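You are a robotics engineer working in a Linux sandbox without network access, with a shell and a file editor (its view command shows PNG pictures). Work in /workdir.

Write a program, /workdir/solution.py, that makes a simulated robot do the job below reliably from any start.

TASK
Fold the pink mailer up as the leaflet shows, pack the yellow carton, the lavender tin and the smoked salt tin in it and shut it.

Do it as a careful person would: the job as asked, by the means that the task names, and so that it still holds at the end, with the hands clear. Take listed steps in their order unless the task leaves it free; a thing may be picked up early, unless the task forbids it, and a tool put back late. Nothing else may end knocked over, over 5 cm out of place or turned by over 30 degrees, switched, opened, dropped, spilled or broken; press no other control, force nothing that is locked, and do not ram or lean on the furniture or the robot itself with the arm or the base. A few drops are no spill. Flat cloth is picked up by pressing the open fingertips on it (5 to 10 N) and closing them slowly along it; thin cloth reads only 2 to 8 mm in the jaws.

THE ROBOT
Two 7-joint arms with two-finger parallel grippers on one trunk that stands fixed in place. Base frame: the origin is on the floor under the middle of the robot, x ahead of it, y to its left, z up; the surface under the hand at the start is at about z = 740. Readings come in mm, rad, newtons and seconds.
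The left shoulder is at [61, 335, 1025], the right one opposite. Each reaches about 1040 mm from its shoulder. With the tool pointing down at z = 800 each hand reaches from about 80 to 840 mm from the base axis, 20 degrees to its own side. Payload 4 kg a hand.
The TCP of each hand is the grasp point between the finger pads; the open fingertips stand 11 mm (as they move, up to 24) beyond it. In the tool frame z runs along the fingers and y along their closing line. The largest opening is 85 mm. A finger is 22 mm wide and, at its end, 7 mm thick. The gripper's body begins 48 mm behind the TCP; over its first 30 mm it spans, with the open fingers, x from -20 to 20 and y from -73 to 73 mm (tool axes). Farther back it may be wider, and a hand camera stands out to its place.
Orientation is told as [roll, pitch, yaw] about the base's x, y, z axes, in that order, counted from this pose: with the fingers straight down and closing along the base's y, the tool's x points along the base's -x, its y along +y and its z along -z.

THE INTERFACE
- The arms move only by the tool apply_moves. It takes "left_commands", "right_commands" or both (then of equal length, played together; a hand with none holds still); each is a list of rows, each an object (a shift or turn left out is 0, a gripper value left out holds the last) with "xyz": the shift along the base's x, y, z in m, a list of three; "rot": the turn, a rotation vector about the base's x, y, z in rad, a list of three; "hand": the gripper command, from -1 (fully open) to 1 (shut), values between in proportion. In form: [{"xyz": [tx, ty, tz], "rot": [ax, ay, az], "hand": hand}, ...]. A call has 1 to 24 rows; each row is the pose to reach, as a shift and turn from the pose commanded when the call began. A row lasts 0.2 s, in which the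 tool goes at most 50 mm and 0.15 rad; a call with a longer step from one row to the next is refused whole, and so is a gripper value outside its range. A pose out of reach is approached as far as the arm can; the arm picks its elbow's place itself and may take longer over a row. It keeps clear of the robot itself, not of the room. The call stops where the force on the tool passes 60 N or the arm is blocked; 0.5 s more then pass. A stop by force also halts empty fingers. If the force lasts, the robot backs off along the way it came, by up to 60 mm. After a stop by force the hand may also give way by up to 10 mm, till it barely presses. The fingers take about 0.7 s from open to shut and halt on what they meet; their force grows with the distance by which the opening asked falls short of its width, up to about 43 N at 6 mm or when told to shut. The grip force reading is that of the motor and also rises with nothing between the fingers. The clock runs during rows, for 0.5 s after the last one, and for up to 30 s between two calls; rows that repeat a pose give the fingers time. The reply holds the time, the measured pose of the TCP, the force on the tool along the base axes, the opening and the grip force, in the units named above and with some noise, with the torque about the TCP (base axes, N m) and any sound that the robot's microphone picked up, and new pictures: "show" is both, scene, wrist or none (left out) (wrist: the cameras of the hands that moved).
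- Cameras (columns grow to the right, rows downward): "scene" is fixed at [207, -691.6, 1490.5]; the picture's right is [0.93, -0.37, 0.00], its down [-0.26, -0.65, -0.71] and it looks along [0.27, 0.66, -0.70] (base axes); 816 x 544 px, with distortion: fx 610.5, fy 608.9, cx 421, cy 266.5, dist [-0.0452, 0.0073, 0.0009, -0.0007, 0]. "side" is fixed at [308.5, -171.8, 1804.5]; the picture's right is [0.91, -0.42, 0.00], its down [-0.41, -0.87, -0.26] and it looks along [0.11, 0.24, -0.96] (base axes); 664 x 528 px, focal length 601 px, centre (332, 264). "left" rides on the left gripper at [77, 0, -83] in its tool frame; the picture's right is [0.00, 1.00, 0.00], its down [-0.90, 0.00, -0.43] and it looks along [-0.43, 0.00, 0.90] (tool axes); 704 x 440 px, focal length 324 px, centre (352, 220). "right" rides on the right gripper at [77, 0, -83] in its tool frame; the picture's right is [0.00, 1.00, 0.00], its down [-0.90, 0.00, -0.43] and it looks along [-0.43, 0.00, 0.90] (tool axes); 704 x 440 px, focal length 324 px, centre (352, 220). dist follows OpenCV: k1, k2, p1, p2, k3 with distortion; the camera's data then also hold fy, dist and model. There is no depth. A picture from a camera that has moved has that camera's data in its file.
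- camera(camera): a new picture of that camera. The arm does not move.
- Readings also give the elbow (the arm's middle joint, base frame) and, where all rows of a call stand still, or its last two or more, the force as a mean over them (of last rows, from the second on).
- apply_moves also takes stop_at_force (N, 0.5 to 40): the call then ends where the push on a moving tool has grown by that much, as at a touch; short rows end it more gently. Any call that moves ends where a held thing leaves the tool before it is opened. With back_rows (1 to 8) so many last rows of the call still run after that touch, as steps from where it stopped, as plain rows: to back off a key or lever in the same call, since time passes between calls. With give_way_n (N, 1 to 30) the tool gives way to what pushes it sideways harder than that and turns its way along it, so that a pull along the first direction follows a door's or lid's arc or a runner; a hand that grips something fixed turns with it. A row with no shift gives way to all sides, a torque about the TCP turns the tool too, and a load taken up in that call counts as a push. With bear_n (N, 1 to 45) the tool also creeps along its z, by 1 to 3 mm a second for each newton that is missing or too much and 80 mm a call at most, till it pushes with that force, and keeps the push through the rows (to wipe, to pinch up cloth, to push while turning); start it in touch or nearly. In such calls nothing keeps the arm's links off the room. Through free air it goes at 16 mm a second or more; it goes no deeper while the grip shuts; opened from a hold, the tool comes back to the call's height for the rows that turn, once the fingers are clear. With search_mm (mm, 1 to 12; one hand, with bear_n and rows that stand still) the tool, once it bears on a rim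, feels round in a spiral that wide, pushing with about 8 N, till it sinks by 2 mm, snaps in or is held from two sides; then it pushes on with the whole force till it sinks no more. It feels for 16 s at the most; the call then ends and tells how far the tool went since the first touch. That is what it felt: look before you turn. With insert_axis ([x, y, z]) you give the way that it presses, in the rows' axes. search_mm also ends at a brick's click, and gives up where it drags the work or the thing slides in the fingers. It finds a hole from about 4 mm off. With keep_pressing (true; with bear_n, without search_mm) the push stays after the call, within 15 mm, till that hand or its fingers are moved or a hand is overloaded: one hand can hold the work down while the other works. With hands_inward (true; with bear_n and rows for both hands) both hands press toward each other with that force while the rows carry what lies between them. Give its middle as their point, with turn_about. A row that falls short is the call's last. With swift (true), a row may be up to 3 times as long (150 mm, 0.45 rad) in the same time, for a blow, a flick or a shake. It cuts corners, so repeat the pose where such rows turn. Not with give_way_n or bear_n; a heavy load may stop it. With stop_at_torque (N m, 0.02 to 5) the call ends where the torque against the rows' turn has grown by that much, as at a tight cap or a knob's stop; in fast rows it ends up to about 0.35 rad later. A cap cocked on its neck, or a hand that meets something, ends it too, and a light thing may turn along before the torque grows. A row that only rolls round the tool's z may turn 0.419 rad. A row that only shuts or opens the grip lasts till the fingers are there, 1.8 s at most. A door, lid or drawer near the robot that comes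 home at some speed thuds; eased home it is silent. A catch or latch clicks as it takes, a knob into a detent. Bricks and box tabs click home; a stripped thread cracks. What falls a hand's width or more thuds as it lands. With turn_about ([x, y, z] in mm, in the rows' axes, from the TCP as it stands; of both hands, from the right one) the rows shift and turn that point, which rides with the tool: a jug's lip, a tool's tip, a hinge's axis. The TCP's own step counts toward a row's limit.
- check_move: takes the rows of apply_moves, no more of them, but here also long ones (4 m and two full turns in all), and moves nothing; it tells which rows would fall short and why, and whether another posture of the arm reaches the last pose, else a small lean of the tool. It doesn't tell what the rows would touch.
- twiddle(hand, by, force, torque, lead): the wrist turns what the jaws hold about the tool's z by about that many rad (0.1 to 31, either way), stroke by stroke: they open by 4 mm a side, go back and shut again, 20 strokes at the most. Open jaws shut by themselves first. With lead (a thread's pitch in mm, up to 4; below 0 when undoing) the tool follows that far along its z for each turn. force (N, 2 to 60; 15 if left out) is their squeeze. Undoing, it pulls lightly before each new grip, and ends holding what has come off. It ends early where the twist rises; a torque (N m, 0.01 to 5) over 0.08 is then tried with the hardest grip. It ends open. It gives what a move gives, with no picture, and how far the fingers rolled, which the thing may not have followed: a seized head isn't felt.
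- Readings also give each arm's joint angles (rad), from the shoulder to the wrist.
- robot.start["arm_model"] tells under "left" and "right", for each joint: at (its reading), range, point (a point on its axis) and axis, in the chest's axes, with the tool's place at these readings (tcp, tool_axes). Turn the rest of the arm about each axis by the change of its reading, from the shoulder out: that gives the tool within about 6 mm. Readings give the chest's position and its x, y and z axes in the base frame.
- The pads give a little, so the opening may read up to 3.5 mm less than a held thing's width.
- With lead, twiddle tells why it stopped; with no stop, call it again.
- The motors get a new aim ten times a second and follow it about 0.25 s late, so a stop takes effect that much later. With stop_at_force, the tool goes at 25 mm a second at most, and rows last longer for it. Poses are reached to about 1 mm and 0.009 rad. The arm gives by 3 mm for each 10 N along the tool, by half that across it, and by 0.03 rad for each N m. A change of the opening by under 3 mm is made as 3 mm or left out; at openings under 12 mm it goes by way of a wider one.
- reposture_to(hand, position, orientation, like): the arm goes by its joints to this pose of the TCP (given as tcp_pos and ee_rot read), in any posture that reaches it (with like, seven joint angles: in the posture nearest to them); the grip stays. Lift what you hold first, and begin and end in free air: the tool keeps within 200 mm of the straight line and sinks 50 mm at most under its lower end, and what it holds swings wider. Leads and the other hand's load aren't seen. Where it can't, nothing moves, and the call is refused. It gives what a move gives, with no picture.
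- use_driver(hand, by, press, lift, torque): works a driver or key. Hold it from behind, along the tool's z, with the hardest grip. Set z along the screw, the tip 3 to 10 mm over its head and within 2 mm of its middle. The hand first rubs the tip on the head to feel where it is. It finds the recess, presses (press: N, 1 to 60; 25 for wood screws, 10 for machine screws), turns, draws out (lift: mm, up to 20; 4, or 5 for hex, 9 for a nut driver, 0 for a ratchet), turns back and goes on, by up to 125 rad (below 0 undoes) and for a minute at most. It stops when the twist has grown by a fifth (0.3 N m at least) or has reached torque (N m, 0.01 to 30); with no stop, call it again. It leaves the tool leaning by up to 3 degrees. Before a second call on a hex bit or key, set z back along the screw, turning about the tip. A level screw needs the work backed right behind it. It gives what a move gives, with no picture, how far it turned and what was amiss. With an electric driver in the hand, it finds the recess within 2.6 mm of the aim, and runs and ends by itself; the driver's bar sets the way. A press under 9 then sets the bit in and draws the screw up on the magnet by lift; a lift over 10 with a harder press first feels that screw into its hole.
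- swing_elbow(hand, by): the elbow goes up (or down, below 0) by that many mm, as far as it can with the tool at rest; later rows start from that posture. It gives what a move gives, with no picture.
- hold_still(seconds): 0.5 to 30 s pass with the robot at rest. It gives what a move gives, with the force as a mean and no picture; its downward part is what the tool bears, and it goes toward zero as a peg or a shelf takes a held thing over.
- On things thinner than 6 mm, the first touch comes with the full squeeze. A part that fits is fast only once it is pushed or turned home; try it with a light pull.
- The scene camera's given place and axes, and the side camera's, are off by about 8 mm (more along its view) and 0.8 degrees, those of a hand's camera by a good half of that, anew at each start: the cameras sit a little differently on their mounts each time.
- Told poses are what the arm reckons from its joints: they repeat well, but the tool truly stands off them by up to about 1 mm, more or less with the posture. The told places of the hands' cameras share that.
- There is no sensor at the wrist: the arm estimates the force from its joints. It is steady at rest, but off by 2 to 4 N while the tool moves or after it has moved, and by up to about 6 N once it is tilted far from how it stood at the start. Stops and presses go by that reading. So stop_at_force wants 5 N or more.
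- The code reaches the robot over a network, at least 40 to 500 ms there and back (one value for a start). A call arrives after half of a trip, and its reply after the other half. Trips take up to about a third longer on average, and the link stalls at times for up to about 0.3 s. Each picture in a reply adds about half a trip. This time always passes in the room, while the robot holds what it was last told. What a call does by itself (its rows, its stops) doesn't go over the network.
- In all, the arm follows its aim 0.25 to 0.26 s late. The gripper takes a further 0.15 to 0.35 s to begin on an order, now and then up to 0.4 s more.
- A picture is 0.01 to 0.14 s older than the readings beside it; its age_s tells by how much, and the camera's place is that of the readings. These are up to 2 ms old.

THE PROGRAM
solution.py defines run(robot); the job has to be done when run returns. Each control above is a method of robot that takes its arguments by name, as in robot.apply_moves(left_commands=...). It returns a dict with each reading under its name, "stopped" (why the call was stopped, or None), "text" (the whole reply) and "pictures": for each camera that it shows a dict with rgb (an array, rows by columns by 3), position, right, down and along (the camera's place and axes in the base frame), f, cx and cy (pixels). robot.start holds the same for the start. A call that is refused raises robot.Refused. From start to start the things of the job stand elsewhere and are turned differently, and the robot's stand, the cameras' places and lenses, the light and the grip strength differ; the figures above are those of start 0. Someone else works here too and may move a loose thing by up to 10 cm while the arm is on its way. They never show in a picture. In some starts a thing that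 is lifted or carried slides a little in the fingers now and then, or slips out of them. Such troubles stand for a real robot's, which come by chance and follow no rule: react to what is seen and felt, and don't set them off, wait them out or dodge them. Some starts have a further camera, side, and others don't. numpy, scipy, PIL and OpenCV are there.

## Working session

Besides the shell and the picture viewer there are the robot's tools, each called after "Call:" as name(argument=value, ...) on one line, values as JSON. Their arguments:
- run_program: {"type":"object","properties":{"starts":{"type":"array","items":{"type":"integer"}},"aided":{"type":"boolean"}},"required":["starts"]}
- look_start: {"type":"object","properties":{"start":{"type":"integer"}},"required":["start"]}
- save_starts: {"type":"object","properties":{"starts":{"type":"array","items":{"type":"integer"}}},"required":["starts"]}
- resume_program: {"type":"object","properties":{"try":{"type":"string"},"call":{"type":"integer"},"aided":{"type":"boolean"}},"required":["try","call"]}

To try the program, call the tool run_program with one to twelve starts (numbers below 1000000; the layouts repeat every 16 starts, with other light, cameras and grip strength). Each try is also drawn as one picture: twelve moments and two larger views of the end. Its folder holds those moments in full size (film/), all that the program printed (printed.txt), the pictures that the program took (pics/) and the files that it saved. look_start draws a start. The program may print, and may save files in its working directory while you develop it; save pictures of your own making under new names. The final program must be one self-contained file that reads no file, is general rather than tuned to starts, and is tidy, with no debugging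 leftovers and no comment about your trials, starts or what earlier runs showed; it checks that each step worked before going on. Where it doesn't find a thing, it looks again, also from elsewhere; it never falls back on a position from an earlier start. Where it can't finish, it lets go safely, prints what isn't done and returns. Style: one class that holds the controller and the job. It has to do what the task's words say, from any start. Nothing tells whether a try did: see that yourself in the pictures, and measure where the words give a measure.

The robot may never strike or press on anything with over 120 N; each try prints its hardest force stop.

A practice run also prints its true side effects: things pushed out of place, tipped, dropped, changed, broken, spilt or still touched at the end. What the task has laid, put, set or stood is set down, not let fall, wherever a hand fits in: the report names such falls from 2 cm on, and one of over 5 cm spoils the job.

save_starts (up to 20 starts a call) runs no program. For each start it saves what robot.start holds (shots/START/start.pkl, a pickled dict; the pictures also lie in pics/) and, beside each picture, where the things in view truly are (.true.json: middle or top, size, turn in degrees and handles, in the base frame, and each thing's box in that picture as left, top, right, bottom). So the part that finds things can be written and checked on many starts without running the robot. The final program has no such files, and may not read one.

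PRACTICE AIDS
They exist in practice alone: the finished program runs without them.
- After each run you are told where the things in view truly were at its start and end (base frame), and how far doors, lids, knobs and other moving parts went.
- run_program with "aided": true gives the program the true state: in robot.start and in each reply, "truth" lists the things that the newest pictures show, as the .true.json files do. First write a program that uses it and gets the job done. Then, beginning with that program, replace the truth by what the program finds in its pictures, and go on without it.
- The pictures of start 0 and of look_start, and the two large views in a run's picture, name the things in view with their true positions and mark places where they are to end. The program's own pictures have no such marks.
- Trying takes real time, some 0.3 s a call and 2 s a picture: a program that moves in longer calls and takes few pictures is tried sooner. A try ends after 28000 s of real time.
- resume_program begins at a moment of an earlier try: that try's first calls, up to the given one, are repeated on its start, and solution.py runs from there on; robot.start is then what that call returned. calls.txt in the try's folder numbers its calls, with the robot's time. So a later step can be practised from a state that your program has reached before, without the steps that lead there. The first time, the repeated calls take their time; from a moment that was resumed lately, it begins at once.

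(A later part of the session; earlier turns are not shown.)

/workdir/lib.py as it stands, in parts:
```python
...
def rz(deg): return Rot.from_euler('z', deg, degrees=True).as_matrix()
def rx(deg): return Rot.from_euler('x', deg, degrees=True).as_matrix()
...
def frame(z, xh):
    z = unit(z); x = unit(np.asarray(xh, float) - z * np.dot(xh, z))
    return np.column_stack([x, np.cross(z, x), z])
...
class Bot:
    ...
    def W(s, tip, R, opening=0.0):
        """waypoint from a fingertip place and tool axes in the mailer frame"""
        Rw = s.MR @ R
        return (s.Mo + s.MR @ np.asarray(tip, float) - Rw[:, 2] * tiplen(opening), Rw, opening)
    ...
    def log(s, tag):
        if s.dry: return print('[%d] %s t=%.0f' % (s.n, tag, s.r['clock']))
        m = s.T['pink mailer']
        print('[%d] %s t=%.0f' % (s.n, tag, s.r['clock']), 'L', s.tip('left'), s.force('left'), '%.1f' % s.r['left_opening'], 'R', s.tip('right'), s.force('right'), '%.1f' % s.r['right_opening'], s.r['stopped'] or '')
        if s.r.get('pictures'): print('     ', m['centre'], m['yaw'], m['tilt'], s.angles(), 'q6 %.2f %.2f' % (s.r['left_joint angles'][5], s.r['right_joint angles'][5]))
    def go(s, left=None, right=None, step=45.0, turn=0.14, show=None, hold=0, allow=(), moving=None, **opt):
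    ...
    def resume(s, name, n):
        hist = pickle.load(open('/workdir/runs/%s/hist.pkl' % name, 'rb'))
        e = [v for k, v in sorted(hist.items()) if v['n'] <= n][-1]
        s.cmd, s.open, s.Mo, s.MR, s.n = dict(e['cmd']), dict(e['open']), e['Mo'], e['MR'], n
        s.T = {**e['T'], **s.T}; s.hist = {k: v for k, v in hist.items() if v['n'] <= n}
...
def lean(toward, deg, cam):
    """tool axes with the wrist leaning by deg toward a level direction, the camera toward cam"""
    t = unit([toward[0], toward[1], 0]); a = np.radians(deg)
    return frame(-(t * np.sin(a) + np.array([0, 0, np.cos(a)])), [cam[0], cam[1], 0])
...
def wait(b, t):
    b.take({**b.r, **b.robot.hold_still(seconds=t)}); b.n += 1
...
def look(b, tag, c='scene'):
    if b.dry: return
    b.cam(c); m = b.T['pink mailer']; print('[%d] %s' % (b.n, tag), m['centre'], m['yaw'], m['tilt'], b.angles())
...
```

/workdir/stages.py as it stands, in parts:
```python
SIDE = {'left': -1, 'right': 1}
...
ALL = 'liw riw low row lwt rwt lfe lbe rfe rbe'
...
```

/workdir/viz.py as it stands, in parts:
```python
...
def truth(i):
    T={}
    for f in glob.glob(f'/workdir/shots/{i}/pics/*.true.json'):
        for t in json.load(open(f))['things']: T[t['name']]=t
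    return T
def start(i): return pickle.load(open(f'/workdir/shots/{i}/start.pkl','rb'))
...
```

View /workdir/v/a.png

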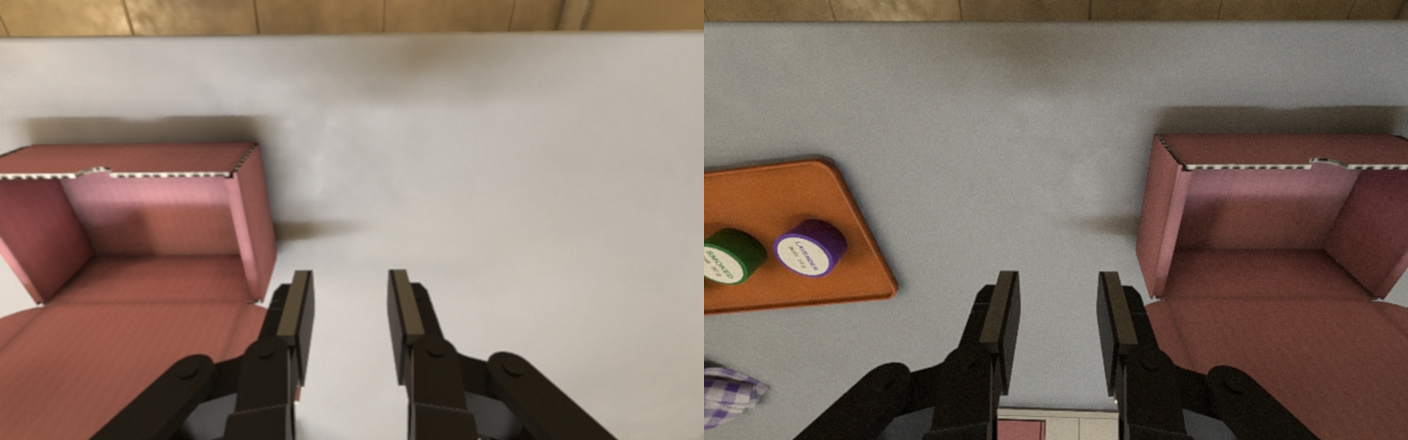

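```bash
cd /workdir
python3 -c "
import viz,json
for i in range(16):
    T=viz.truth(i); print(i, ' | '.join('%s %s %s'%(k.split()[0], [int(v) for v in T[k]['centre'][:2]], int(T[k]['yaw'])) for k in ('orange prep tray','yellow carton','lavender tin','smoked salt tin') if k in T), [ (k,T[k].get('size')) for k in T if 'mailer' not in k and k not in ('orange prep tray','yellow carton','lavender tin','smoked salt tin')], [T[k]['size'] for k in ('orange prep tray','yellow carton','lavender tin','smoked salt tin','pink mailer') if k in T], list(viz.start(i)['pictures']))
"
```

```text
0 orange [467, -294] 172 | yellow [477, -216] 172 | lavender [456, -375] 172 | smoked [467, -296] 172 [('napkin', None)] [[150.0, 260.0, 11.0], [80.0, 36.0, 22.0], [47.0, 47.0, 25.0], [47.0, 47.0, 25.0], [176.0, 108.0, 3.0]] ['scene', 'right', 'left', 'side']
1 orange [673, -215] 111 | yellow [746, -187] 111 | lavender [596, -244] 111 | smoked [671, -215] 111 [] [[150.0, 260.0, 11.0], [80.0, 36.0, 22.0], [47.0, 47.0, 25.0], [47.0, 47.0, 25.0], [176.0, 108.0, 3.0]] ['scene', 'right', 'left', 'side']
2 orange [389, -144] 20 | yellow [416, -217] 20 | lavender [362, -67] 20 | smoked [389, -142] 20 [] [[150.0, 260.0, 11.0], [80.0, 36.0, 22.0], [47.0, 47.0, 25.0], [47.0, 47.0, 25.0], [176.0, 108.0, 3.0]] ['scene', 'right', 'left', 'side']
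3 orange [417, -205] 102 | yellow [493, -189] 102 | lavender [336, -221] 102 | smoked [415, -205] 102 [] [[150.0, 260.0, 11.0], [80.0, 36.0, 22.0], [47.0, 47.0, 25.0], [47.0, 47.0, 25.0], [176.0, 108.0, 3.0]] ['scene', 'right', 'left', 'side']
4 yellow [501, -37] -104 | lavender [657, -74] -104 | smoked [579, -55] -104 [] [[80.0, 36.0, 22.0], [47.0, 47.0, 25.0], [47.0, 47.0, 25.0], [176.0, 108.0, 3.0]] ['scene', 'right', 'left', 'side']
5 orange [488, -247] 8 | yellow [498, -324] 8 | lavender [477, -166] 8 | smoked [488, -245] 8 [] [[150.0, 260.0, 11.0], [80.0, 36.0, 22.0], [47.0, 47.0, 25.0], [47.0, 47.0, 25.0], [176.0, 108.0, 3.0]] ['scene', 'right', 'left', 'side']
6 orange [681, -28] -174 | yellow [673, 49] -174 | lavender [690, -110] -174 | smoked [682, -30] -174 [] [[150.0, 260.0, 11.0], [80.0, 36.0, 22.0], [47.0, 47.0, 25.0], [47.0, 47.0, 25.0], [176.0, 108.0, 3.0]] ['scene', 'right', 'left', 'side']
7 yellow [622, -260] -68 | lavender [771, -200] -68 | smoked [697, -230] -68 [] [[80.0, 36.0, 22.0], [47.0, 47.0, 25.0], [47.0, 47.0, 25.0], [176.0, 108.0, 3.0]] ['scene', 'right', 'left', 'side']
8 yellow [306, -183] -163 | lavender [354, -336] -163 | smoked [330, -260] -163 [('napkin', None)] [[80.0, 36.0, 22.0], [47.0, 47.0, 25.0], [47.0, 47.0, 25.0], [176.0, 108.0, 3.0]] ['scene', 'right', 'left', 'side']
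9 orange [387, -232] 2 | yellow [390, -310] 2 | lavender [384, -150] 2 | smoked [387, -230] 2 [('napkin', None)] [[150.0, 260.0, 11.0], [80.0, 36.0, 22.0], [47.0, 47.0, 25.0], [47.0, 47.0, 25.0], [176.0, 108.0, 3.0]] ['scene', 'right', 'left', 'side']
10 orange [491, -235] -107 | yellow [416, -212] -107 | lavender [569, -259] -107 | smoked [493, -235] -107 [] [[150.0, 260.0, 11.0], [80.0, 36.0, 22.0], [47.0, 47.0, 25.0], [47.0, 47.0, 25.0], [176.0, 108.0, 3.0]] ['scene', 'right', 'left', 'side']
11 yellow [667, -112] 92 | lavender [507, -118] 92 | smoked [587, -115] 92 [] [[80.0, 36.0, 22.0], [47.0, 47.0, 25.0], [47.0, 47.0, 25.0], [176.0, 108.0, 3.0]] ['scene', 'right', 'left', 'side']
12 orange [460, -325] 28 | yellow [497, -393] 28 | lavender [421, -253] 28 | smoked [459, -323] 28 [] [[150.0, 260.0, 11.0], [80.0, 36.0, 22.0], [47.0, 47.0, 25.0], [47.0, 47.0, 25.0], [176.0, 108.0, 3.0]] ['scene', 'right', 'left', 'side']
13 orange [593, -42] -97 | yellow [515, -32] -97 | lavender [674, -53] -97 | smoked [595, -42] -97 [] [[150.0, 260.0, 11.0], [80.0, 36.0, 22.0], [47.0, 47.0, 25.0], [47.0, 47.0, 25.0], [176.0, 108.0, 3.0]] ['scene', 'right', 'left', 'side']
14 orange [450, -114] -18 | yellow [426, -188] -18 | lavender [476, -36] -18 | smoked [451, -112] -18 [] [[150.0, 260.0, 11.0], [80.0, 36.0, 22.0], [47.0, 47.0, 25.0], [47.0, 47.0, 25.0], [176.0, 108.0, 3.0]] ['scene', 'right', 'left', 'side']
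15 orange [478, -227] 7 | yellow [488, -304] 7 | lavender [468, -146] 7 | smoked [478, -225] 7 [] [[150.0, 260.0, 11.0], [80.0, 36.0, 22.0], [47.0, 47.0, 25.0], [47.0, 47.0, 25.0], [176.0, 108.0, 3.0]] ['scene', 'right', 'left', 'side']
```

```bash
cd /workdir && cat > late.py <<'E'
def item(b, name):
    t = b.T[name]; return b.MR.T @ (np.array(t['centre']) - b.Mo), t['yaw'] - np.degrees(np.arctan2(b.MR[1, 0], b.MR[0, 0]))
def pack(b):
    P = lambda deg: lean([0, -1], deg, [0, -1])
    c, yaw = item(b, 'yellow carton'); yaw = -((-yaw) % 180); R = rz(yaw) @ P(0); print('carton', c, yaw)
    b.go(left=b.W([-200, -60, 170], P(0), 30), right=[b.W([c[0], c[1], 110], R, 85)], show='wrist'); b.log('over carton')
    b.go(right=[b.W([c[0], c[1], 35], R, 85), b.W([c[0], c[1], 13], R, 85)], step=25)
    b.go(right=b.W([c[0], c[1], 13], R, 72), hold=3); b.log('grip'); print(b.r['right_grip_force'])
    b.go(right=[b.W([c[0], c[1], 100], R, 72), b.W([180, -40, 100], P(0), 72), b.W([0, -24, 85], P(0), 72)], show='wrist'); b.log('over box')
    b.go(right=[b.W([0, -22, 30], P(0), 72), b.W([0, -24, 11.5], P(0), 72)], step=20, hold=1); b.log('set')
    b.go(right=[b.W([0, -24, 11.5], P(0), 85)] * 3 + [b.W([0, -24, 85], P(0), 85)], step=25, show='wrist'); b.log('free')
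    R = P(21)
    for name, X in (('lavender tin', -18), ('smoked salt tin', 21)):
        c, _ = item(b, name)
        b.go(right=[b.W([180, -20, 100], R, 62), b.W([c[0], c[1], 100], R, 62)], show='wrist')
        b.go(right=[b.W([c[0], c[1], 40], R, 62), b.W([c[0], c[1], 16], R, 62)], step=25)
        b.go(right=b.W([c[0], c[1], 16], R, 40), hold=3); b.log('grip'); print(b.r['right_grip_force'])
        b.go(right=[b.W([c[0], c[1], 100], R, 40), b.W([180, -10, 100], R, 40), b.W([X, 0, 90], R, 40)], show='wrist')
        b.go(right=[b.W([X, 21, 50], R, 40), b.W([X, 23, 14.5], R, 40)], step=20, hold=1); b.log('set')
        b.go(right=[b.W([X, 23, 14.5], R, 52)] * 3 + [b.W([X, 23, 38], R, 52)], step=25); b.log('free')
        if X < 0:
            b.go(right=[b.W([10, 23, 38], R, 14), b.W([32, 23, 38], R, 14), b.W([32, 23, 38], R, 14), b.W([32, 23, 13], R, 14), b.W([0, 23, 13], R, 14), b.W([0, 23, 13], R, 14), b.W([10, 22, 40], R, 14)], step=15); b.log('pushed')
        b.go(right=b.W([10, 0, 95], R, 52), show='wrist'); b.log('up')
        if not b.dry: print([item(b, n) for n in ('yellow carton', 'lavender tin', 'smoked salt tin')])
def on_lid(b, h, X, w, u, op, phi=0):
    """side pose with the front finger's inner tip edge at X, w before the lid and u along it"""
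    sx = SIDE[h]; Q = rx(phi)
    return b.W(np.array([0, 54, 62.5]) + Q @ [sx * X, op / 2 - w, u], Q @ lean([sx, 0], 70, [-sx, 0]), op)
def wing_at(b, h, th, phi=0, r=36, op=54):
    return on_lid(b, h, 77.5 + r * np.cos(np.radians(th)), r * np.sin(np.radians(th)), 52, op, phi)
def wing_pinch(b, h, phi=0): return on_lid(b, h, 42, 1.5, 52, 0, phi)
def fold_wing(b, h, pre=()):
    k = h[0] + 'lw'; A = list(range(-30, 121, 15))
    b.go(**{h: list(pre) + [on_lid(b, h, 165, -27, 65, 54), on_lid(b, h, 105, -27, 52, 54)]})
    b.go(**{h: [wing_at(b, h, a) for a in A[:7]]}, show='wrist', moving={k: [max(0, a + 14) for a in A[:7]]}, allow=k); b.log('wing 70')
    b.go(**{h: [wing_at(b, h, a) for a in A[7:]] + [on_lid(b, h, 50, 24, 52, 44), on_lid(b, h, 43, 12, 52, 22), wing_pinch(b, h)]}, hold=3, show='wrist', moving={k: [a + 8 for a in A[7:]] + [142, 165, 175]}, allow=k + ' lid'); b.log('wing flat')
def crease_tuck(b, h, pre=()):
    at = lambda th, r=38: on_lid(b, h, 50, r * np.sin(np.radians(th)), 104 + r * np.cos(np.radians(th)), 0)
    A = list(range(-25, 101, 25))
    b.go(**{h: list(pre) + [on_lid(b, h, 165, -30, 140, 0), at(-45, 45)]})
    b.go(**{h: [at(a) for a in A]}, step=12, hold=2, show='wrist', moving=dict(tf=[max(0, a + 24) for a in A]), allow='tf'); b.log('tuck')
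    b.go(**{h: [at(a) for a in (80, 60, 40)] + [at(25, 50), on_lid(b, h, 165, 10, 150, 30)]}, step=25, show='wrist', moving=dict(tf=[104, 84, 68, 68, 68]), allow='tf'); b.log('tuck free')
def wings(b):
    RG = lean([0, -1], 6, [0, -1]); S = lambda sx: lean([sx, 0], 70, [-sx, 0])
    b.go(right=[b.W([84.5, -25, 95], RG, 30)] * 3 + [b.W([84.5, -25, 28], RG, 30)], left=b.W([-230, -20, 150], lean([-1, 0], 35, [-1, -1]) , 54) if 0 else b.W([-230, -20, 150], lean([-1, 0], 35, [0.3, -1]), 54))
    b.go(right=b.W([84.5, -25, 28], RG, 0), hold=3, allow=ALL); b.log('wall grip')
    fold_wing(b, 'left')
    b.go(right=[b.W([84.5, -25, 28], RG, 30)] * 3 + [b.W([84.5, -25, 90], RG, 30)], allow=ALL)
    crease_tuck(b, 'right', pre=[b.W([200, -40, 170], lean([1, 0], 35, [-0.3, -1]), 0)])
    fold_wing(b, 'right')
    both = lambda f: {h: f(h) for h in SIDE}
    F = (8, 16, 24, 32, 40, 48)
    b.go(**both(lambda h: [wing_pinch(b, h, f) for f in F]), hold=8, show='wrist', moving=dict(lid=F), allow='lid llw rlw'); b.log('lid 48')
    b.go(**both(lambda h: [wing_pinch(b, h, f) for f in (40, 30)] + [on_lid(b, h, 43, 12, 52, 22, 30), on_lid(b, h, 50, 24, 52, 44, 30)] + [wing_at(b, h, a, 30) for a in (120, 105, 90, 75)] + [on_lid(b, h, 130, 25, 65, 54, 30)]),
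         step=12, show='both', moving=dict(lid=[40] + [30] * 8, llw=[175, 175, 165, 142, 128, 113, 98, 92, 92], rlw=[175, 175, 165, 142, 128, 113, 98, 92, 92]), allow='lid llw rlw'); b.log('wings free')
def lid_pt(phi, u, tau=0, a=0):
    d = lambda deg: np.array([-np.sin(np.radians(deg)), np.cos(np.radians(deg))])
    return np.array([54, 62.5]) + u * d(phi) + a * d(phi + tau) + 1.5 * d(phi + tau - 90)
def jaws(b, h, back, front, X=15):
    v = front - back; op = min(85, np.linalg.norm(v)); m = (front + back) / 2
    return b.W([X, m[0], m[1]], frame([0, -v[1], v[0]], [-SIDE[h], 0, 0]), op)
def shut_lid(b):
    h = 'right'; RB = lean([0, 1], 30, [0, 1]); stop = lambda y, z: b.W([15, y, z], RB, 70)
    wide = lambda p, op=85: jaws(b, h, p, p - [op, 0])
    b.go(left=[on_lid(b, 'left', 170, 10, 90, 54, 30), b.W([-150, 130, 140], lean([-1, 1], 40, [1, 1]), 70), stop(110, 110), stop(95, 50), stop(67, 45)], right=[on_lid(b, h, 170, 10, 110, 54, 30), b.W([130, -15, 220], lean([1, 0], 25, [-1, 0]), 85), wide(np.array([32, 205]))], show='both'); b.log('ready')
    F = (26, 34, 42, 50)
    b.go(right=[wide(lid_pt(26, 72) + [10, 0])] + [wide(lid_pt(f, 68)) for f in F], step=20, hold=1, show='wrist', moving=dict(lid=(28,) + F), allow='lid'); b.log('lid 50')
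    B = lid_pt(50, 68); A = lid_pt(50, 104, 115, 24)
    b.go(right=[jaws(b, h, B, A + [-d, 0]) for d in (40, 32, 24, 16, 8, 0)], hold=3, show='wrist', moving=dict(tf=[70, 76, 82, 88, 100, 115]), allow='lid tf'); b.log('tuck 115')
    F = (55, 60, 65, 69)
    b.go(right=[jaws(b, h, lid_pt(f, 68), lid_pt(f, 104, 115, 24)) for f in F], hold=1, show='wrist', moving=dict(lid=F), allow='lid tf'); b.log('lid 69')
    F = (69, 69, 69, 75, 81, 87, 91, 94)
    b.go(right=[wide(lid_pt(f, 68), op) for f, op in zip(F, (50, 66, 70, 70, 70, 70, 70, 70))], hold=2, show='both', moving=dict(lid=F, tf=[103, 103, 103, 100, 96, 92, 89, 87]), allow='lid tf'); b.log('lid down')
    wait(b, 3); b.log('held')
    b.go(right=[wide(lid_pt(90, 68) + [0, z], 70) for z in (5, 25, 90)], left=[stop(67, 45), stop(90, 55), stop(110, 130)], show='both', allow='lid'); b.log('off')
    wait(b, 20); look(b, 'later', 'right')
def dry(robot):
    b = Bot(robot); b.Mo = np.array([425, 232, 740.]); b.MR = rz(-90); RG = lean([0, -1], 6, [0, -1])
    b.state.update(fw=90, bw=90, **{s + k: 90 for s in 'lr' for k in ('fe', 'be', 'ow', 'wt', 'iw')})
    robot.margin = -99; b.go(left=b.W([-160, -40, 150], RG, 30), right=b.W([160, -40, 150], RG, 30)); robot.margin = 4
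    pack(b); wings(b); shut_lid(b)
E
cat > e.py <<'E'
def run(robot):
    b = Bot(robot); b.resume('040_start15', 92)
    try:
        pack(b); wings(b); shut_lid(b)
    except SystemExit as e: print(e)
E
cat lib.py stages.py late.py e.py > solution.py && time python3 dry.py 15
```

```text
carton [536.  63.  15.] -83.00000000000001
[2] over carton t=6
[4] grip t=9
0.0
[5] over box t=14
[6] set t=15
[7] free t=18
[10] grip t=24
0.0
[12] set t=29
[13] free t=31
    !! call 14 (13 rows): r link~riw rows 6-6 4
[14] pushed t=34
[15] up t=36
[18] grip t=42
0.0
[20] set t=48
    !! call 21 (4 rows): r link~rwt rows 0-2 3; r link~riw rows 0-2 2
[21] free t=50
[22] up t=51
    !! call 24 (4 rows): r link~rwt rows 0-3 4
[24] wall grip t=55
    !! call 26 (7 rows): r link~rwt rows 0-6 4
[26] wing 70 t=61
    !! call 27 (10 rows): r link~rwt rows 0-9 4; l link~lid rows 6-9 0; l link~llw rows 6-9 0
[27] wing flat t=64
    !! call 30 (14 rows): l link~lid rows 0-13 0; l link~llw rows 0-13 0; l link~tf rows 11-13 4
[30] tuck t=74
    !! call 31 (9 rows): l link~lid rows 0-8 0; l link~llw rows 0-8 0
[31] tuck free t=77
    !! call 33 (7 rows): l link~lid rows 0-6 0; l link~llw rows 0-6 0
[33] wing 70 t=81
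    !! call 34 (10 rows): l link~lid rows 0-9 0; l link~llw rows 0-9 0; r link~lid rows 6-9 0; r link~rlw rows 6-9 0
[34] wing flat t=84
    !! call 35 (14 rows): l link~lid rows 0-13 0; l link~llw rows 0-13 0; r link~lid rows 0-13 0; r link~rlw rows 0-13 0
[35] lid 48 t=88
    !! call 36 (13 rows): l link~lid rows 0-2 0; l link~llw rows 0-2 0; r link~lid rows 0-2 0; r link~rlw rows 0-2 0
[36] wings free t=91
    !! call 38 (2 rows): l tip~bw rows 1-1 2
[38] ready t=98
    !! call 39 (9 rows): r tip~tf rows 2-3 3; r finger~tf rows 3-3 3
[39] lid 50 t=101
[40] tuck 115 t=104
[41] lid 69 t=106
[42] lid down t=109
[43] held t=112
    !! call 44 (4 rows): l tip~bw rows 0-0 2
[44] off t=114
real	0m21.406s
user	0m20.431s
sys	0m1.069s
```

Call:
resume_program(try="040_start15", call=92, aided=true)

```text
start 15: the program ran to its end; ended at 406 s after 48 calls; force stops 0; side effects: lavender tin was let fall 5 cm into its place; picture: runs/041_start15/film.png
truly, at the start (base frame, mm): pink mailer middle [440.0, 183.0, 741.0], turned -78.0 degrees; yellow carton middle [488.0, -304.0, 755.0], turned 7.0 degrees; pink mailer inside top [444.0, 184.0, 743.0], turned -78.0 degrees; lavender tin middle [468.0, -146.0, 756.0], turned 7.0 degrees; smoked salt tin middle [478.0, -225.0, 756.0], turned 7.0 degrees; pink mailer right back ear middle [544.0, 94.0, 741.0], turned to 0.0 degrees (shut 90.0, open 0.0); pink mailer back wall middle [523.0, 201.0, 741.0], turned to -0.0 degrees (shut 90.0, open 0.0); pink mailer right outer wall middle [465.0, 67.0, 741.0], turned to -0.0 degrees (shut 90.0, open 0.0); pink mailer right lid wing middle [625.0, 121.0, 741.0], turned to 0.0 degrees (shut 90.0, open 0.0); orange prep tray middle [478.0, -227.0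, 745.0], turned 7.0 degrees; pink mailer lid middle [604.0, 218.0, 741.0], turned to -0.0 degrees (shut 90.0, open 0.0); pink mailer right wall top middle [472.0, 34.0, 741.0], turned to 0.0 degrees (shut 90.0, open 0.0); pink mailer right inner wall middle [479.0, 1.0, 741.0], turned to 0.0 degrees (shut 90.0, open 0.0); pink mailer right front ear middle [381.0, 60.0, 741.0], turned to -0.0 degrees (shut 90.0, open 0.0); pink mailer left back ear middle [499.0, 307.0, 741.0], turned to 0.0 degrees (shut 90.0, open 0.0); pink mailer front wall middle [358.0, 166.0, 741.0], turned to 0.0 degrees (shut 90.0, open 0.0)
truly, at the end (base frame, mm): pink mailer middle [369.0, 234.0, 741.0], turned -90.0 degrees; yellow carton middle [340.0, 232.0, 754.0], turned 90.0 degrees; pink mailer inside top [373.0, 234.0, 743.0], turned -90.0 degrees; lavender tin middle [397.0, -74.0, 752.0], turned 144.0 degrees; smoked salt tin middle [463.0, -243.0, 756.0], turned 15.0 degrees; pink mailer tuck flap middle [371.0, 234.0, 911.0], turned to 61.9 degrees (shut 90.0, open 0.0); pink mailer lid middle [409.0, 234.0, 853.0], turned to 12.5 degrees (shut 90.0, open 0.0); pink mailer right lid wing middle [388.0, 161.0, 849.0], turned to 100.8 degrees (shut 90.0, open 0.0); pink mailer left lid wing middle [388.0, 306.0, 849.0], turned to 103.2 degrees (shut 90.0, open 0.0); pink mailer right wall top middle [369.0, 149.0, 803.0], turned to 86.6 degrees (shut 90.0, open 0.0); pink mailer back wall middle [422.0, 234.0, 772.0], turned to 91.1 degrees (shut 90.0, open 0.0); pink mailer left wall top middle [369.0, 319.0, 802.0], turned to 92.2 degrees (shut 90.0, open 0.0); pink mailer right inner wall middle [369.0, 153.0, 773.0], turned to 92.7 degrees (shut 90.0, open 0.0); pink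 mailer front wall middle [315.0, 234.0, 772.0], turned to 90.1 degrees (shut 90.0, open 0.0); pink mailer right outer wall middle [369.0, 145.0, 772.0], turned to 89.6 degrees (shut 90.0, open 0.0); pink mailer right back ear middle [399.0, 149.0, 770.0], turned to 89.5 degrees (shut 90.0, open 0.0)
truly, parts that move: pink mailer right back ear turns from 90 (shut) to 0 (open) degrees: 0 at the start, 0 to 90.1 on the way, 89.5 at the end; pink mailer back wall turns from 90 (shut) to 0 (open) degrees: -0 at the start, -0 to 91.3 on the way, 91.1 at the end; pink mailer right outer wall turns from 90 (shut) to 0 (open) degrees: -0 at the start, -0 to 90.4 on the way, 89.6 at the end; pink mailer right lid wing turns from 90 (shut) to 0 (open) degrees: 0 at the start, 0 to 172 on the way, 100.8 at the end; pink mailer lid turns from 90 (shut) to 0 (open) degrees: -0 at the start, -1.6 to 45.4 on the way, 12.5 at the end; pink mailer right wall top turns from 90 (shut) to 0 (open) degrees: 0 at the start, 0 to 98.1 on the way, 86.6 at the end; pink mailer right inner wall turns from 90 (shut) to 0 (open) degrees: 0 at the start, 0 to 109.5 on the way, 92.7 at the end; pink mailer right front ear turns from 90 (shut) to 0 (open) degrees: -0 at the start, -0 to 90.1 on the way, 89.5 at the end
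t=87 tf=61 q6 1.05 0.06
[127] wing flat t=351 L [-42.5  52.8 114.5] [-2.   3.9 -2.2] 7.9 R [ 43.1  52.1 115. ] [ 2.5 -1.3 -1.7] 7.6 
      [425.0, 233.0, 742.0] -90.0 0 lbe=90 liw=87 llw=172 low=90 lwt=93 lid=-1 rbe=90 riw=92 rlw=172 rwt=87 tf=61 q6 1.05 0.04
[128] lid 48 t=354 L [-42.5  15.3  96.6] [-4.1  4.3  0.5] 7.9 R [43.3 13.8 97.1] [ 3.7 -1.5 -0.5] 7.6 
      [427.0, 233.0, 742.0] -90.0 0 lbe=90 liw=87 llw=172 low=90 lwt=93 lid=45 rbe=90 riw=92 rlw=172 row=90 rwt=87 q6 0.76 -0.75
[129] wings free t=359 L [-130.1   23.2  120.1] [-1.2  4.  -2.3] 54.0 R [130.3  23.4 120.2] [ 0.9  0.9 -1.5] 54.4 
      [430.0, 233.0, 741.0] -90.0 0 lbe=90 lfe=90 liw=87 llw=104 low=90 lwt=93 rbe=90 rfe=90 riw=92 rlw=101 row=90 rwt=87 q6 1.09 -0.38
[131] ready t=366 L [14.  67.4 45.8] [ 0.2  0.2 -1.5] 70.7 R [ 14.7 -10.5 205.2] [-0.3 -1.4 -0.4] 85.1 
      [428.0, 233.0, 741.0] -90.0 0 bw=91 lbe=90 liw=87 llw=103 lwt=93 lid=21 rbe=90 riw=92 rlw=101 row=90 rwt=87 tf=61 q6 1.47 1.55
[132] lid 50 t=369 L [14.4 67.4 45.9] [ 1.   0.1 -2. ] 70.7 R [ 14.8 -39.  108.3] [ 0.1 -1.3  1.9] 85.1 
      [415.0, 234.0, 741.0] -91.0 0 bw=91 fw=90 lbe=90 llw=103 lid=38 rbe=90 rfe=90 riw=92 rlw=101 row=90 rwt=87 tf=61 q6 1.48 1.25
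[133] tuck 115 t=372 L [14.3 67.4 45.9] [ 0.8  0.1 -1.8] 70.7 R [ 13.9 -13.3 115.2] [2.5 0.7 6.8] 53.6 
      [381.0, 235.0, 742.0] -91.0 0 bw=91 fw=90 lbe=90 llw=103 lwt=92 lid=-2 rbe=90 riw=93 rlw=101 row=90 rwt=87 tf=116 q6 1.48 1.29
[134] lid 69 t=374 L [14.5 67.2 45.9] [ 0.5  0.3 -1.8] 70.7 R [ 13.1 -21.8 100.6] [ 5.7  0.9 18.2] 53.6 
      [383.0, 236.0, 754.0] -91.0 13 bw=90 fw=90 llw=103 lwt=92 lid=36 rbe=90 rfe=90 riw=93 rlw=101 row=90 rwt=87 tf=111 q6 1.48 0.97
[135] lid down t=378 L [15.1 66.7 45.7] [ 0.4 -0.4 -1.9] 70.7 R [ 11.6 -37.1  92.8] [10.7  1.2 37.9] 74.0 
      [380.0, 238.0, 748.0] -90.0 7 bw=90 fw=90 liw=87 llw=103 lwt=92 lid=32 rbe=90 rfe=90 riw=93 rlw=101 row=90 rwt=87 tf=92 q6 1.47 1.14
[136] held t=382 L [15.1 66.7 45.6] [ 0.3 -0.4 -1.8] 70.7 R [ 10.3 -37.7  92.9] [ 8.7  0.9 37.6] 74.0 
   >> stopped in row 4 (right hand): the held thing left the tool; the commanded pose is now the measured one
[138] off t=384 L [ 14.7 109.7 130.4] [ 0.5 -0.4 -1.9] 70.7 R [ 15.1 -48.9 154. ] [-0.3 -0.5 -2.7] 69.7 
      [369.0, 234.0, 741.0] -90.0 0 bw=91 fw=90 llw=103 lwt=92 lid=12 rbe=90 riw=93 rlw=101 row=90 rwt=87 tf=62 q6 1.76 1.36
[140] later [369.0, 234.0, 741.0] -90.0 0 bw=91 fw=90 llw=103 lwt=92 lid=12 rbe=90 riw=93 rlw=101 row=90 rwt=87 tf=62
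```

```bash
cd /workdir && head -60 runs/041_start15/printed.txt; ls runs/041_start15/pics | grep png | tr '\n' ' '
```

```text
carton [536.  63.  15.] -83.00000000000001
[93] over carton t=265 L [-199.3  -60.4  169.6] [ 0.4 -0.3 -0.8] 30.1 R [537.3  62.9 110. ] [ 0.6 -0.5 -1.1] 85.1 
      [425.0, 232.0, 741.0] -90.0 0 bw=89 fw=90 lbe=90 liw=86 llw=1 low=90 lwt=93 lid=1 tf=1 q6 1.30 0.84
[95] grip t=269 L [-199.5  -60.3  169.7] [ 0.4 -0.3 -0.9] 30.1 R [536.9  63.2  16.7] [ 0.2 -0.8 -1.5] 79.9 
30.6
[96] over box t=273 L [-199.5  -60.3  169.7] [ 0.1  0.3 -1.1] 30.1 R [  0.9 -24.2  87.7] [-0.4 -0.3 -0.9] 79.9 
      [425.0, 232.0, 741.0] -90.0 0 bw=89 fw=90 liw=86 low=90 lwt=93 lid=1 rfe=90 riw=92 row=90 rwt=88 tf=1 q6 1.30 1.37
[97] set t=275 L [-199.5  -60.3  169.7] [ 0.1  0.2 -1.1] 30.1 R [  1.3 -23.7  15.4] [-0.9  0.6 -1.3] 79.9 
[98] free t=277 L [-199.5  -60.3  169.7] [ 0.2  0.1 -1.1] 30.1 R [  0.7 -24.3  86.3] [ 0.2 -1.7 -1.3] 85.1 
      [425.0, 232.0, 741.0] -90.0 0 bw=89 fw=90 liw=86 low=90 lwt=93 lid=1 rbe=90 rfe=90 riw=92 row=90 rwt=88 q6 1.30 1.36
[101] grip t=285 L [-199.5  -60.3  169.7] [-0.1  0.  -1.3] 30.1 R [378.9  42.8  17.7] [-0.1 -0.2 -2. ] 46.8 
26.1
   >> stopped in row 6 (right hand): the held thing left the tool; the commanded pose is now the measured one
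[104] set t=291 L [-199.6  -60.4  169.8] [ 0.5  0.1 -0.8] 30.1 R [-17.8  23.1  14.2] [ 0.6  0.4 -0.3] 40.3 
[105] free t=293 L [-199.6  -60.4  169.8] [ 0.5  0.2 -0.6] 30.1 R [-17.7  23.   38.5] [ 0.1 -0.3 -1.3] 52.4 
[106] pushed t=296 L [-199.5  -60.4  169.8] [ 0.5  0.1 -0.6] 30.1 R [10.1 21.4 39.9] [ 0.3  0.1 -1.4] 13.7 
[107] up t=298 L [-199.6  -60.4  169.8] [ 0.6  0.2 -0.8] 30.1 R [10.  -0.7 95.1] [-0.6  0.3 -1.7] 52.4 
      [425.0, 232.0, 741.0] -90.0 0 bw=89 fw=90 lwt=93 lid=1 rbe=90 rfe=90 riw=92 rlw=0 row=90 rwt=88 tf=1 q6 1.30 1.19
[(array([  1., -24.,  14.]), np.float64(180.0)), (array([306., -28.,  12.]), np.float64(234.0)), (array([457.,  53.,  16.]), np.float64(96.99999999999999))]
[110] grip t=306 L [-199.5  -60.1  170. ] [ 0.1  0.7 -1.3] 30.1 R [456.2  53.1  17.6] [-0.  -0.1  5.4] 39.6 
3.2
   >> stopped in row 1 (right hand): the held thing left the tool; the commanded pose is now the measured one
[113] set t=312 L [-199.8  -60.3  170. ] [-0.3  0.  -1.5] 30.1 R [20.5 22.9 14.4] [ 0.2 -0.1 -1.5] 40.3 
[114] free t=314 L [-199.8  -60.3  170. ] [-0.2  0.  -1.5] 30.1 R [20.8 23.4 38.3] [ 0.3  0.1 -0.7] 52.4 
[115] up t=315 L [-199.8  -60.3  170. ] [-0.3 -0.1 -1.6] 30.1 R [10.5  0.1 94.3] [ 0.2  0.6 -1.4] 52.4 
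      [425.0, 232.0, 741.0] -90.0 0 bw=89 fw=90 lwt=93 lid=1 rbe=90 rfe=90 riw=92 rlw=0 row=90 rwt=88 tf=1 q6 1.31 1.22
[(array([  1., -24.,  14.]), np.float64(180.0)), (array([306., -28.,  12.]), np.float64(234.0)), (array([475.,  38.,  16.]), np.float64(104.99999999999999))]
[117] wall grip t=320 L [-230.   -19.4  149.9] [0.9 0.7 0.4] 54.4 R [ 84.5 -25.3  28.1] [ 0.7 -2.2 -0.7] 9.5 
[119] wing 70 t=326 L [-96.7  49.8 114.7] [-1.6  4.5 -2.9] 54.7 R [ 85.5 -24.9  28. ] [ 1.8 -2.5 -1. ] 9.5 
      [425.0, 232.0, 744.0] -89.0 1 fw=90 lbe=90 llw=52 low=90 lwt=93 rbe=90 rfe=90 riw=92 rlw=0 row=90 rwt=88 q6 1.18 1.07
[120] wing flat t=328 L [-42.3  52.5 115. ] [-2.8  2.4 -2.8] 7.9 R [ 84.4 -25.2  27.9] [ 0.2 -1.7 -0.5] 9.5 
      [425.0, 233.0, 742.0] -90.0 0 fw=90 lbe=90 llw=172 lwt=93 lid=-1 rbe=90 rfe=90 riw=92 row=90 rwt=88 tf=1 q6 1.04 1.09
[123] tuck t=340 L [-41.7  52.3 114.4] [ 1.3  2.2 -2.2] 7.9 R [ 50.2  15.6 161.8] [ 1.  -0.9  0.6] 0.0 
      [422.0, 233.0, 744.0] -90.0 3 bw=90 lbe=90 lfe=90 liw=87 llw=172 low=90 lwt=93 lid=2 rlw=0 rwt=87 tf=116 q6 1.04 -0.06
[124] tuck free t=343 L [-42.1  52.8 114.4] [ 1.3  4.  -2.2] 7.9 R [164.4  58.9 212.2] [-0.  -1.7 -2.8] 30.4 
      [426.0, 232.0, 742.0] -89.0 0 bw=90 fw=90 lbe=90 lfe=90 liw=87 llw=172 low=90 lwt=93 lid=-1 rlw=0 tf=61 q6 1.04 0.27
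[126] wing 70 t=348 L [-42.6  52.2 114.4] [-1.6  1.2 -1.4] 7.9 R [ 96.6  50.5 114.9] [ 1.1  2.1 -3.1] 54.7 
      [424.0, 233.0, 741.0] -91.0 0 lbe=90 liw=87 llw=172 low=90 lwt=93 lid=-1 rbe=90 rlw=60 row=90 rwt=87 tf=61 q6 1.05 0.06
[127] wing flat t=351 L [-42.5  52.8 114.5] [-2.   3.9 -2.2] 7.9 R [ 43.1  52.1 115. ] [ 2.5 -1.3 -1.7] 7.6 
      [425.0, 233.0, 742.0] -90.0 0 lbe=90 liw=87 llw=172 low=90 lwt=93 lid=-1 rbe=90 riw=92 rlw=172 rwt=87 tf=61 q6 1.05 0.04
[128] lid 48 t=354 L [-42.5  15.3  96.6] [-4.1  4.3  0.5] 7.9 R [43.3 13.8 97.1] [ 3.7 -1.5 -0.5] 7.6 
      [427.0, 233.0, 742.0] -90.0 0 lbe=90 liw=87 llw=172 low=90 lwt=93 lid=45 rbe=90 riw=92 rlw=172 row=90 rwt=87 q6 0.76 -0.75
[129] wings free t=359 L [-130.1   23.2  120.1] [-1.2  4.  -2.3] 54.0 R [130.3  23.4 120.2] [ 0.9  0.9 -1.5] 54.4 
      [430.0, 233.0, 741.0] -90.0 0 lbe=90 lfe=90 liw=87 llw=104 low=90 lwt=93 rbe=90 rfe=90 riw=92 rlw=101 row=90 rwt=87 q6 1.09 -0.38
[131] ready t=366 L [14.  67.4 45.8] [ 0.2  0.2 -1.5] 70.7 R [ 14.7 -10.5 205.2] [-0.3 -1.4 -0.4] 85.1 
      [428.0, 233.0, 741.0] -90.0 0 bw=91 lbe=90 liw=87 llw=103 lwt=93 lid=21 rbe=90 riw=92 rlw=101 row=90 rwt=87 tf=61 q6 1.47 1.55
[132] lid 50 t=369 L [14.4 67.4 45.9] [ 1.   0.1 -2. ] 70.7 R [ 14.8 -39.  108.3] [ 0.1 -1.3  1.9] 85.1 
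      [415.0, 234.0, 741.0] -91.0 0 bw=91 fw=90 lbe=90 llw=103 lid=38 rbe=90 rfe=90 riw=92 rlw=101 row=90 rwt=87 tf=61 q6 1.48 1.25
[133] tuck 115 t=372 L [14.3 67.4 45.9] [ 0.8  0.1 -1.8] 70.7 R [ 13.9 -13.3 115.2] [2.5 0.7 6.8] 53.6 
      [381.0, 235.0, 742.0] -91.0 0 bw=91 fw=90 lbe=90 llw=103 lwt=92 lid=-2 rbe=90 riw=93 rlw=101 row=90 rwt=87 tf=116 q6 1.48 1.29
[134] lid 69 t=374 L [14.5 67.2 45.9] [ 0.5  0.3 -1.8] 70.7 R [ 13.1 -21.8 100.6] [ 5.7  0.9 18.2] 53.6 
      [383.0, 236.0, 754.0] -91.0 13 bw=90 fw=90 llw=103 lwt=92 lid=36 rbe=90 rfe=90 riw=93 rlw=101 row=90 rwt=87 tf=111 q6 1.48 0.97
[135] lid down t=378 L [15.1 66.7 45.7] [ 0.4 -0.4 -1.9] 70.7 R [ 11.6 -37.1  92.8] [10.7  1.2 37.9] 74.0 
      [380.0, 238.0, 748.0] -90.0 7 bw=90 fw=90 liw=87 llw=103 lwt=92 lid=32 rbe=90 rfe=90 riw=93 rlw=101 row=90 rwt=87 tf=92 q6 1.47 1.14
[136] held t=382 L [15.1 66.7 45.6] [ 0.3 -0.4 -1.8] 70.7 R [ 10.3 -37.7  92.9] [ 8.7  0.9 37.6] 74.0 
   >> stopped in row 4 (right hand): the held thing left the tool; the commanded pose is now the measured one
[138] off t=384 L [ 14.7 109.7 130.4] [ 0.5 -0.4 -1.9] 70.7 R [ 15.1 -48.9 154. ] [-0.3 -0.5 -2.7] 69.7 
      [369.0, 234.0, 741.0] -90.0 0 bw=91 fw=90 llw=103 lwt=92 lid=12 rbe=90 riw=93 rlw=101 row=90 rwt=87 tf=62 q6 1.76 1.36
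[140] later [369.0, 234.0, 741.0] -90.0 0 bw=91 fw=90 llw=103 lwt=92 lid=12 rbe=90 riw=93 rlw=101 row=90 rwt=87 tf=62
130_left.png 130_right.png 130_scene.png 131_left.png 131_right.png 134_right.png 136_right.png 138_right.png 141_right.png 142_left.png 142_right.png 147_right.png 148_right.png 151_right.png 152_left.png 152_right.png 156_right.png 160_left.png 161_left.png 165_right.png 166_right.png 169_right.png 170_right.png 171_left.png 171_right.png 172_left.png 172_right.png 172_scene.png 174_left.png 174_right.png 174_scene.png 175_right.png 176_right.png 177_right.png 178_right.png 178_scene.png 180_left.png 180_right.png 180_scene.png 181_left.png 181_right.png 181_scene.png 184_right.png 
```

View /workdir/runs/041_start15/film.png

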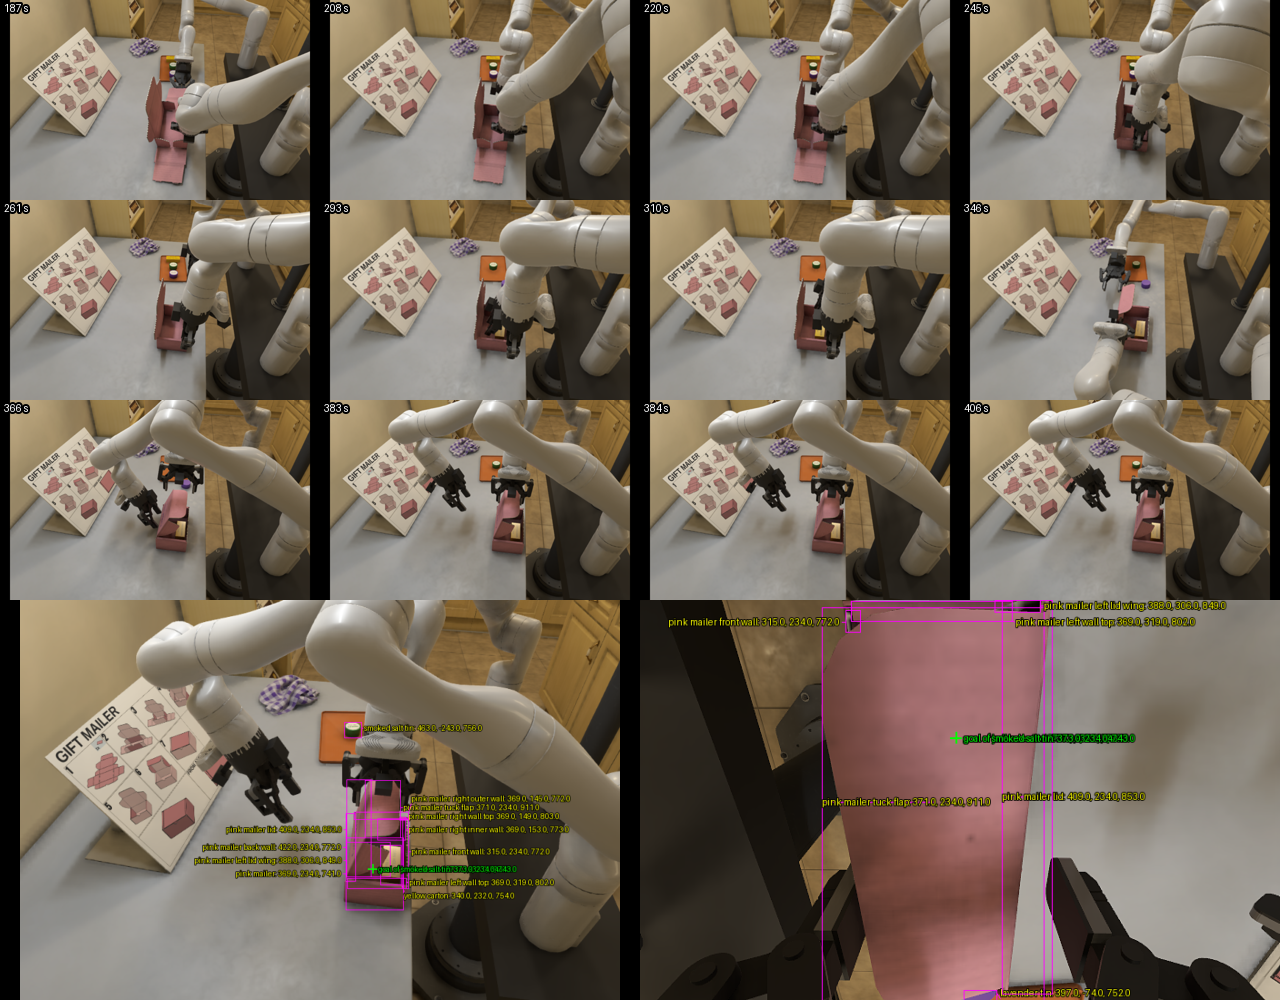

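```bash
cd /workdir && python3 -c "
import cv2,numpy as np
n=['134_right','136_right','138_right','141_right','147_right','148_right']
im=[cv2.imread('runs/041_start15/pics/%s.png'%k) for k in n]
cv2.imwrite('v/a.png',np.vstack([np.hstack(im[i:i+2]) for i in (0,2,4)]))
"; grep -n "" runs/041_start15/calls.txt | sed -n 98,116p | cut -c1-250; ls runs/041_start15
```

```text
98:98 277.0 s apply_moves
99:99 280.8 s apply_moves
100:100 282.4 s apply_moves
101:101 284.7 s apply_moves
102:102 286.7 s apply_moves
103:103 288.9 s apply_moves
104:104 291.1 s apply_moves
105:105 292.8 s apply_moves
106:106 296.2 s apply_moves
107:107 297.9 s apply_moves
108:108 301.0 s apply_moves
109:109 303.3 s apply_moves
110:110 305.5 s apply_moves
111:111 306.5 s apply_moves
112:112 310.3 s apply_moves
113:113 312.5 s apply_moves
114:114 314.1 s apply_moves
115:115 315.2 s apply_moves
116:116 317.9 s apply_moves
calls.txt
film
film.png
hist.pkl
pics
printed.txt
solution.py
```

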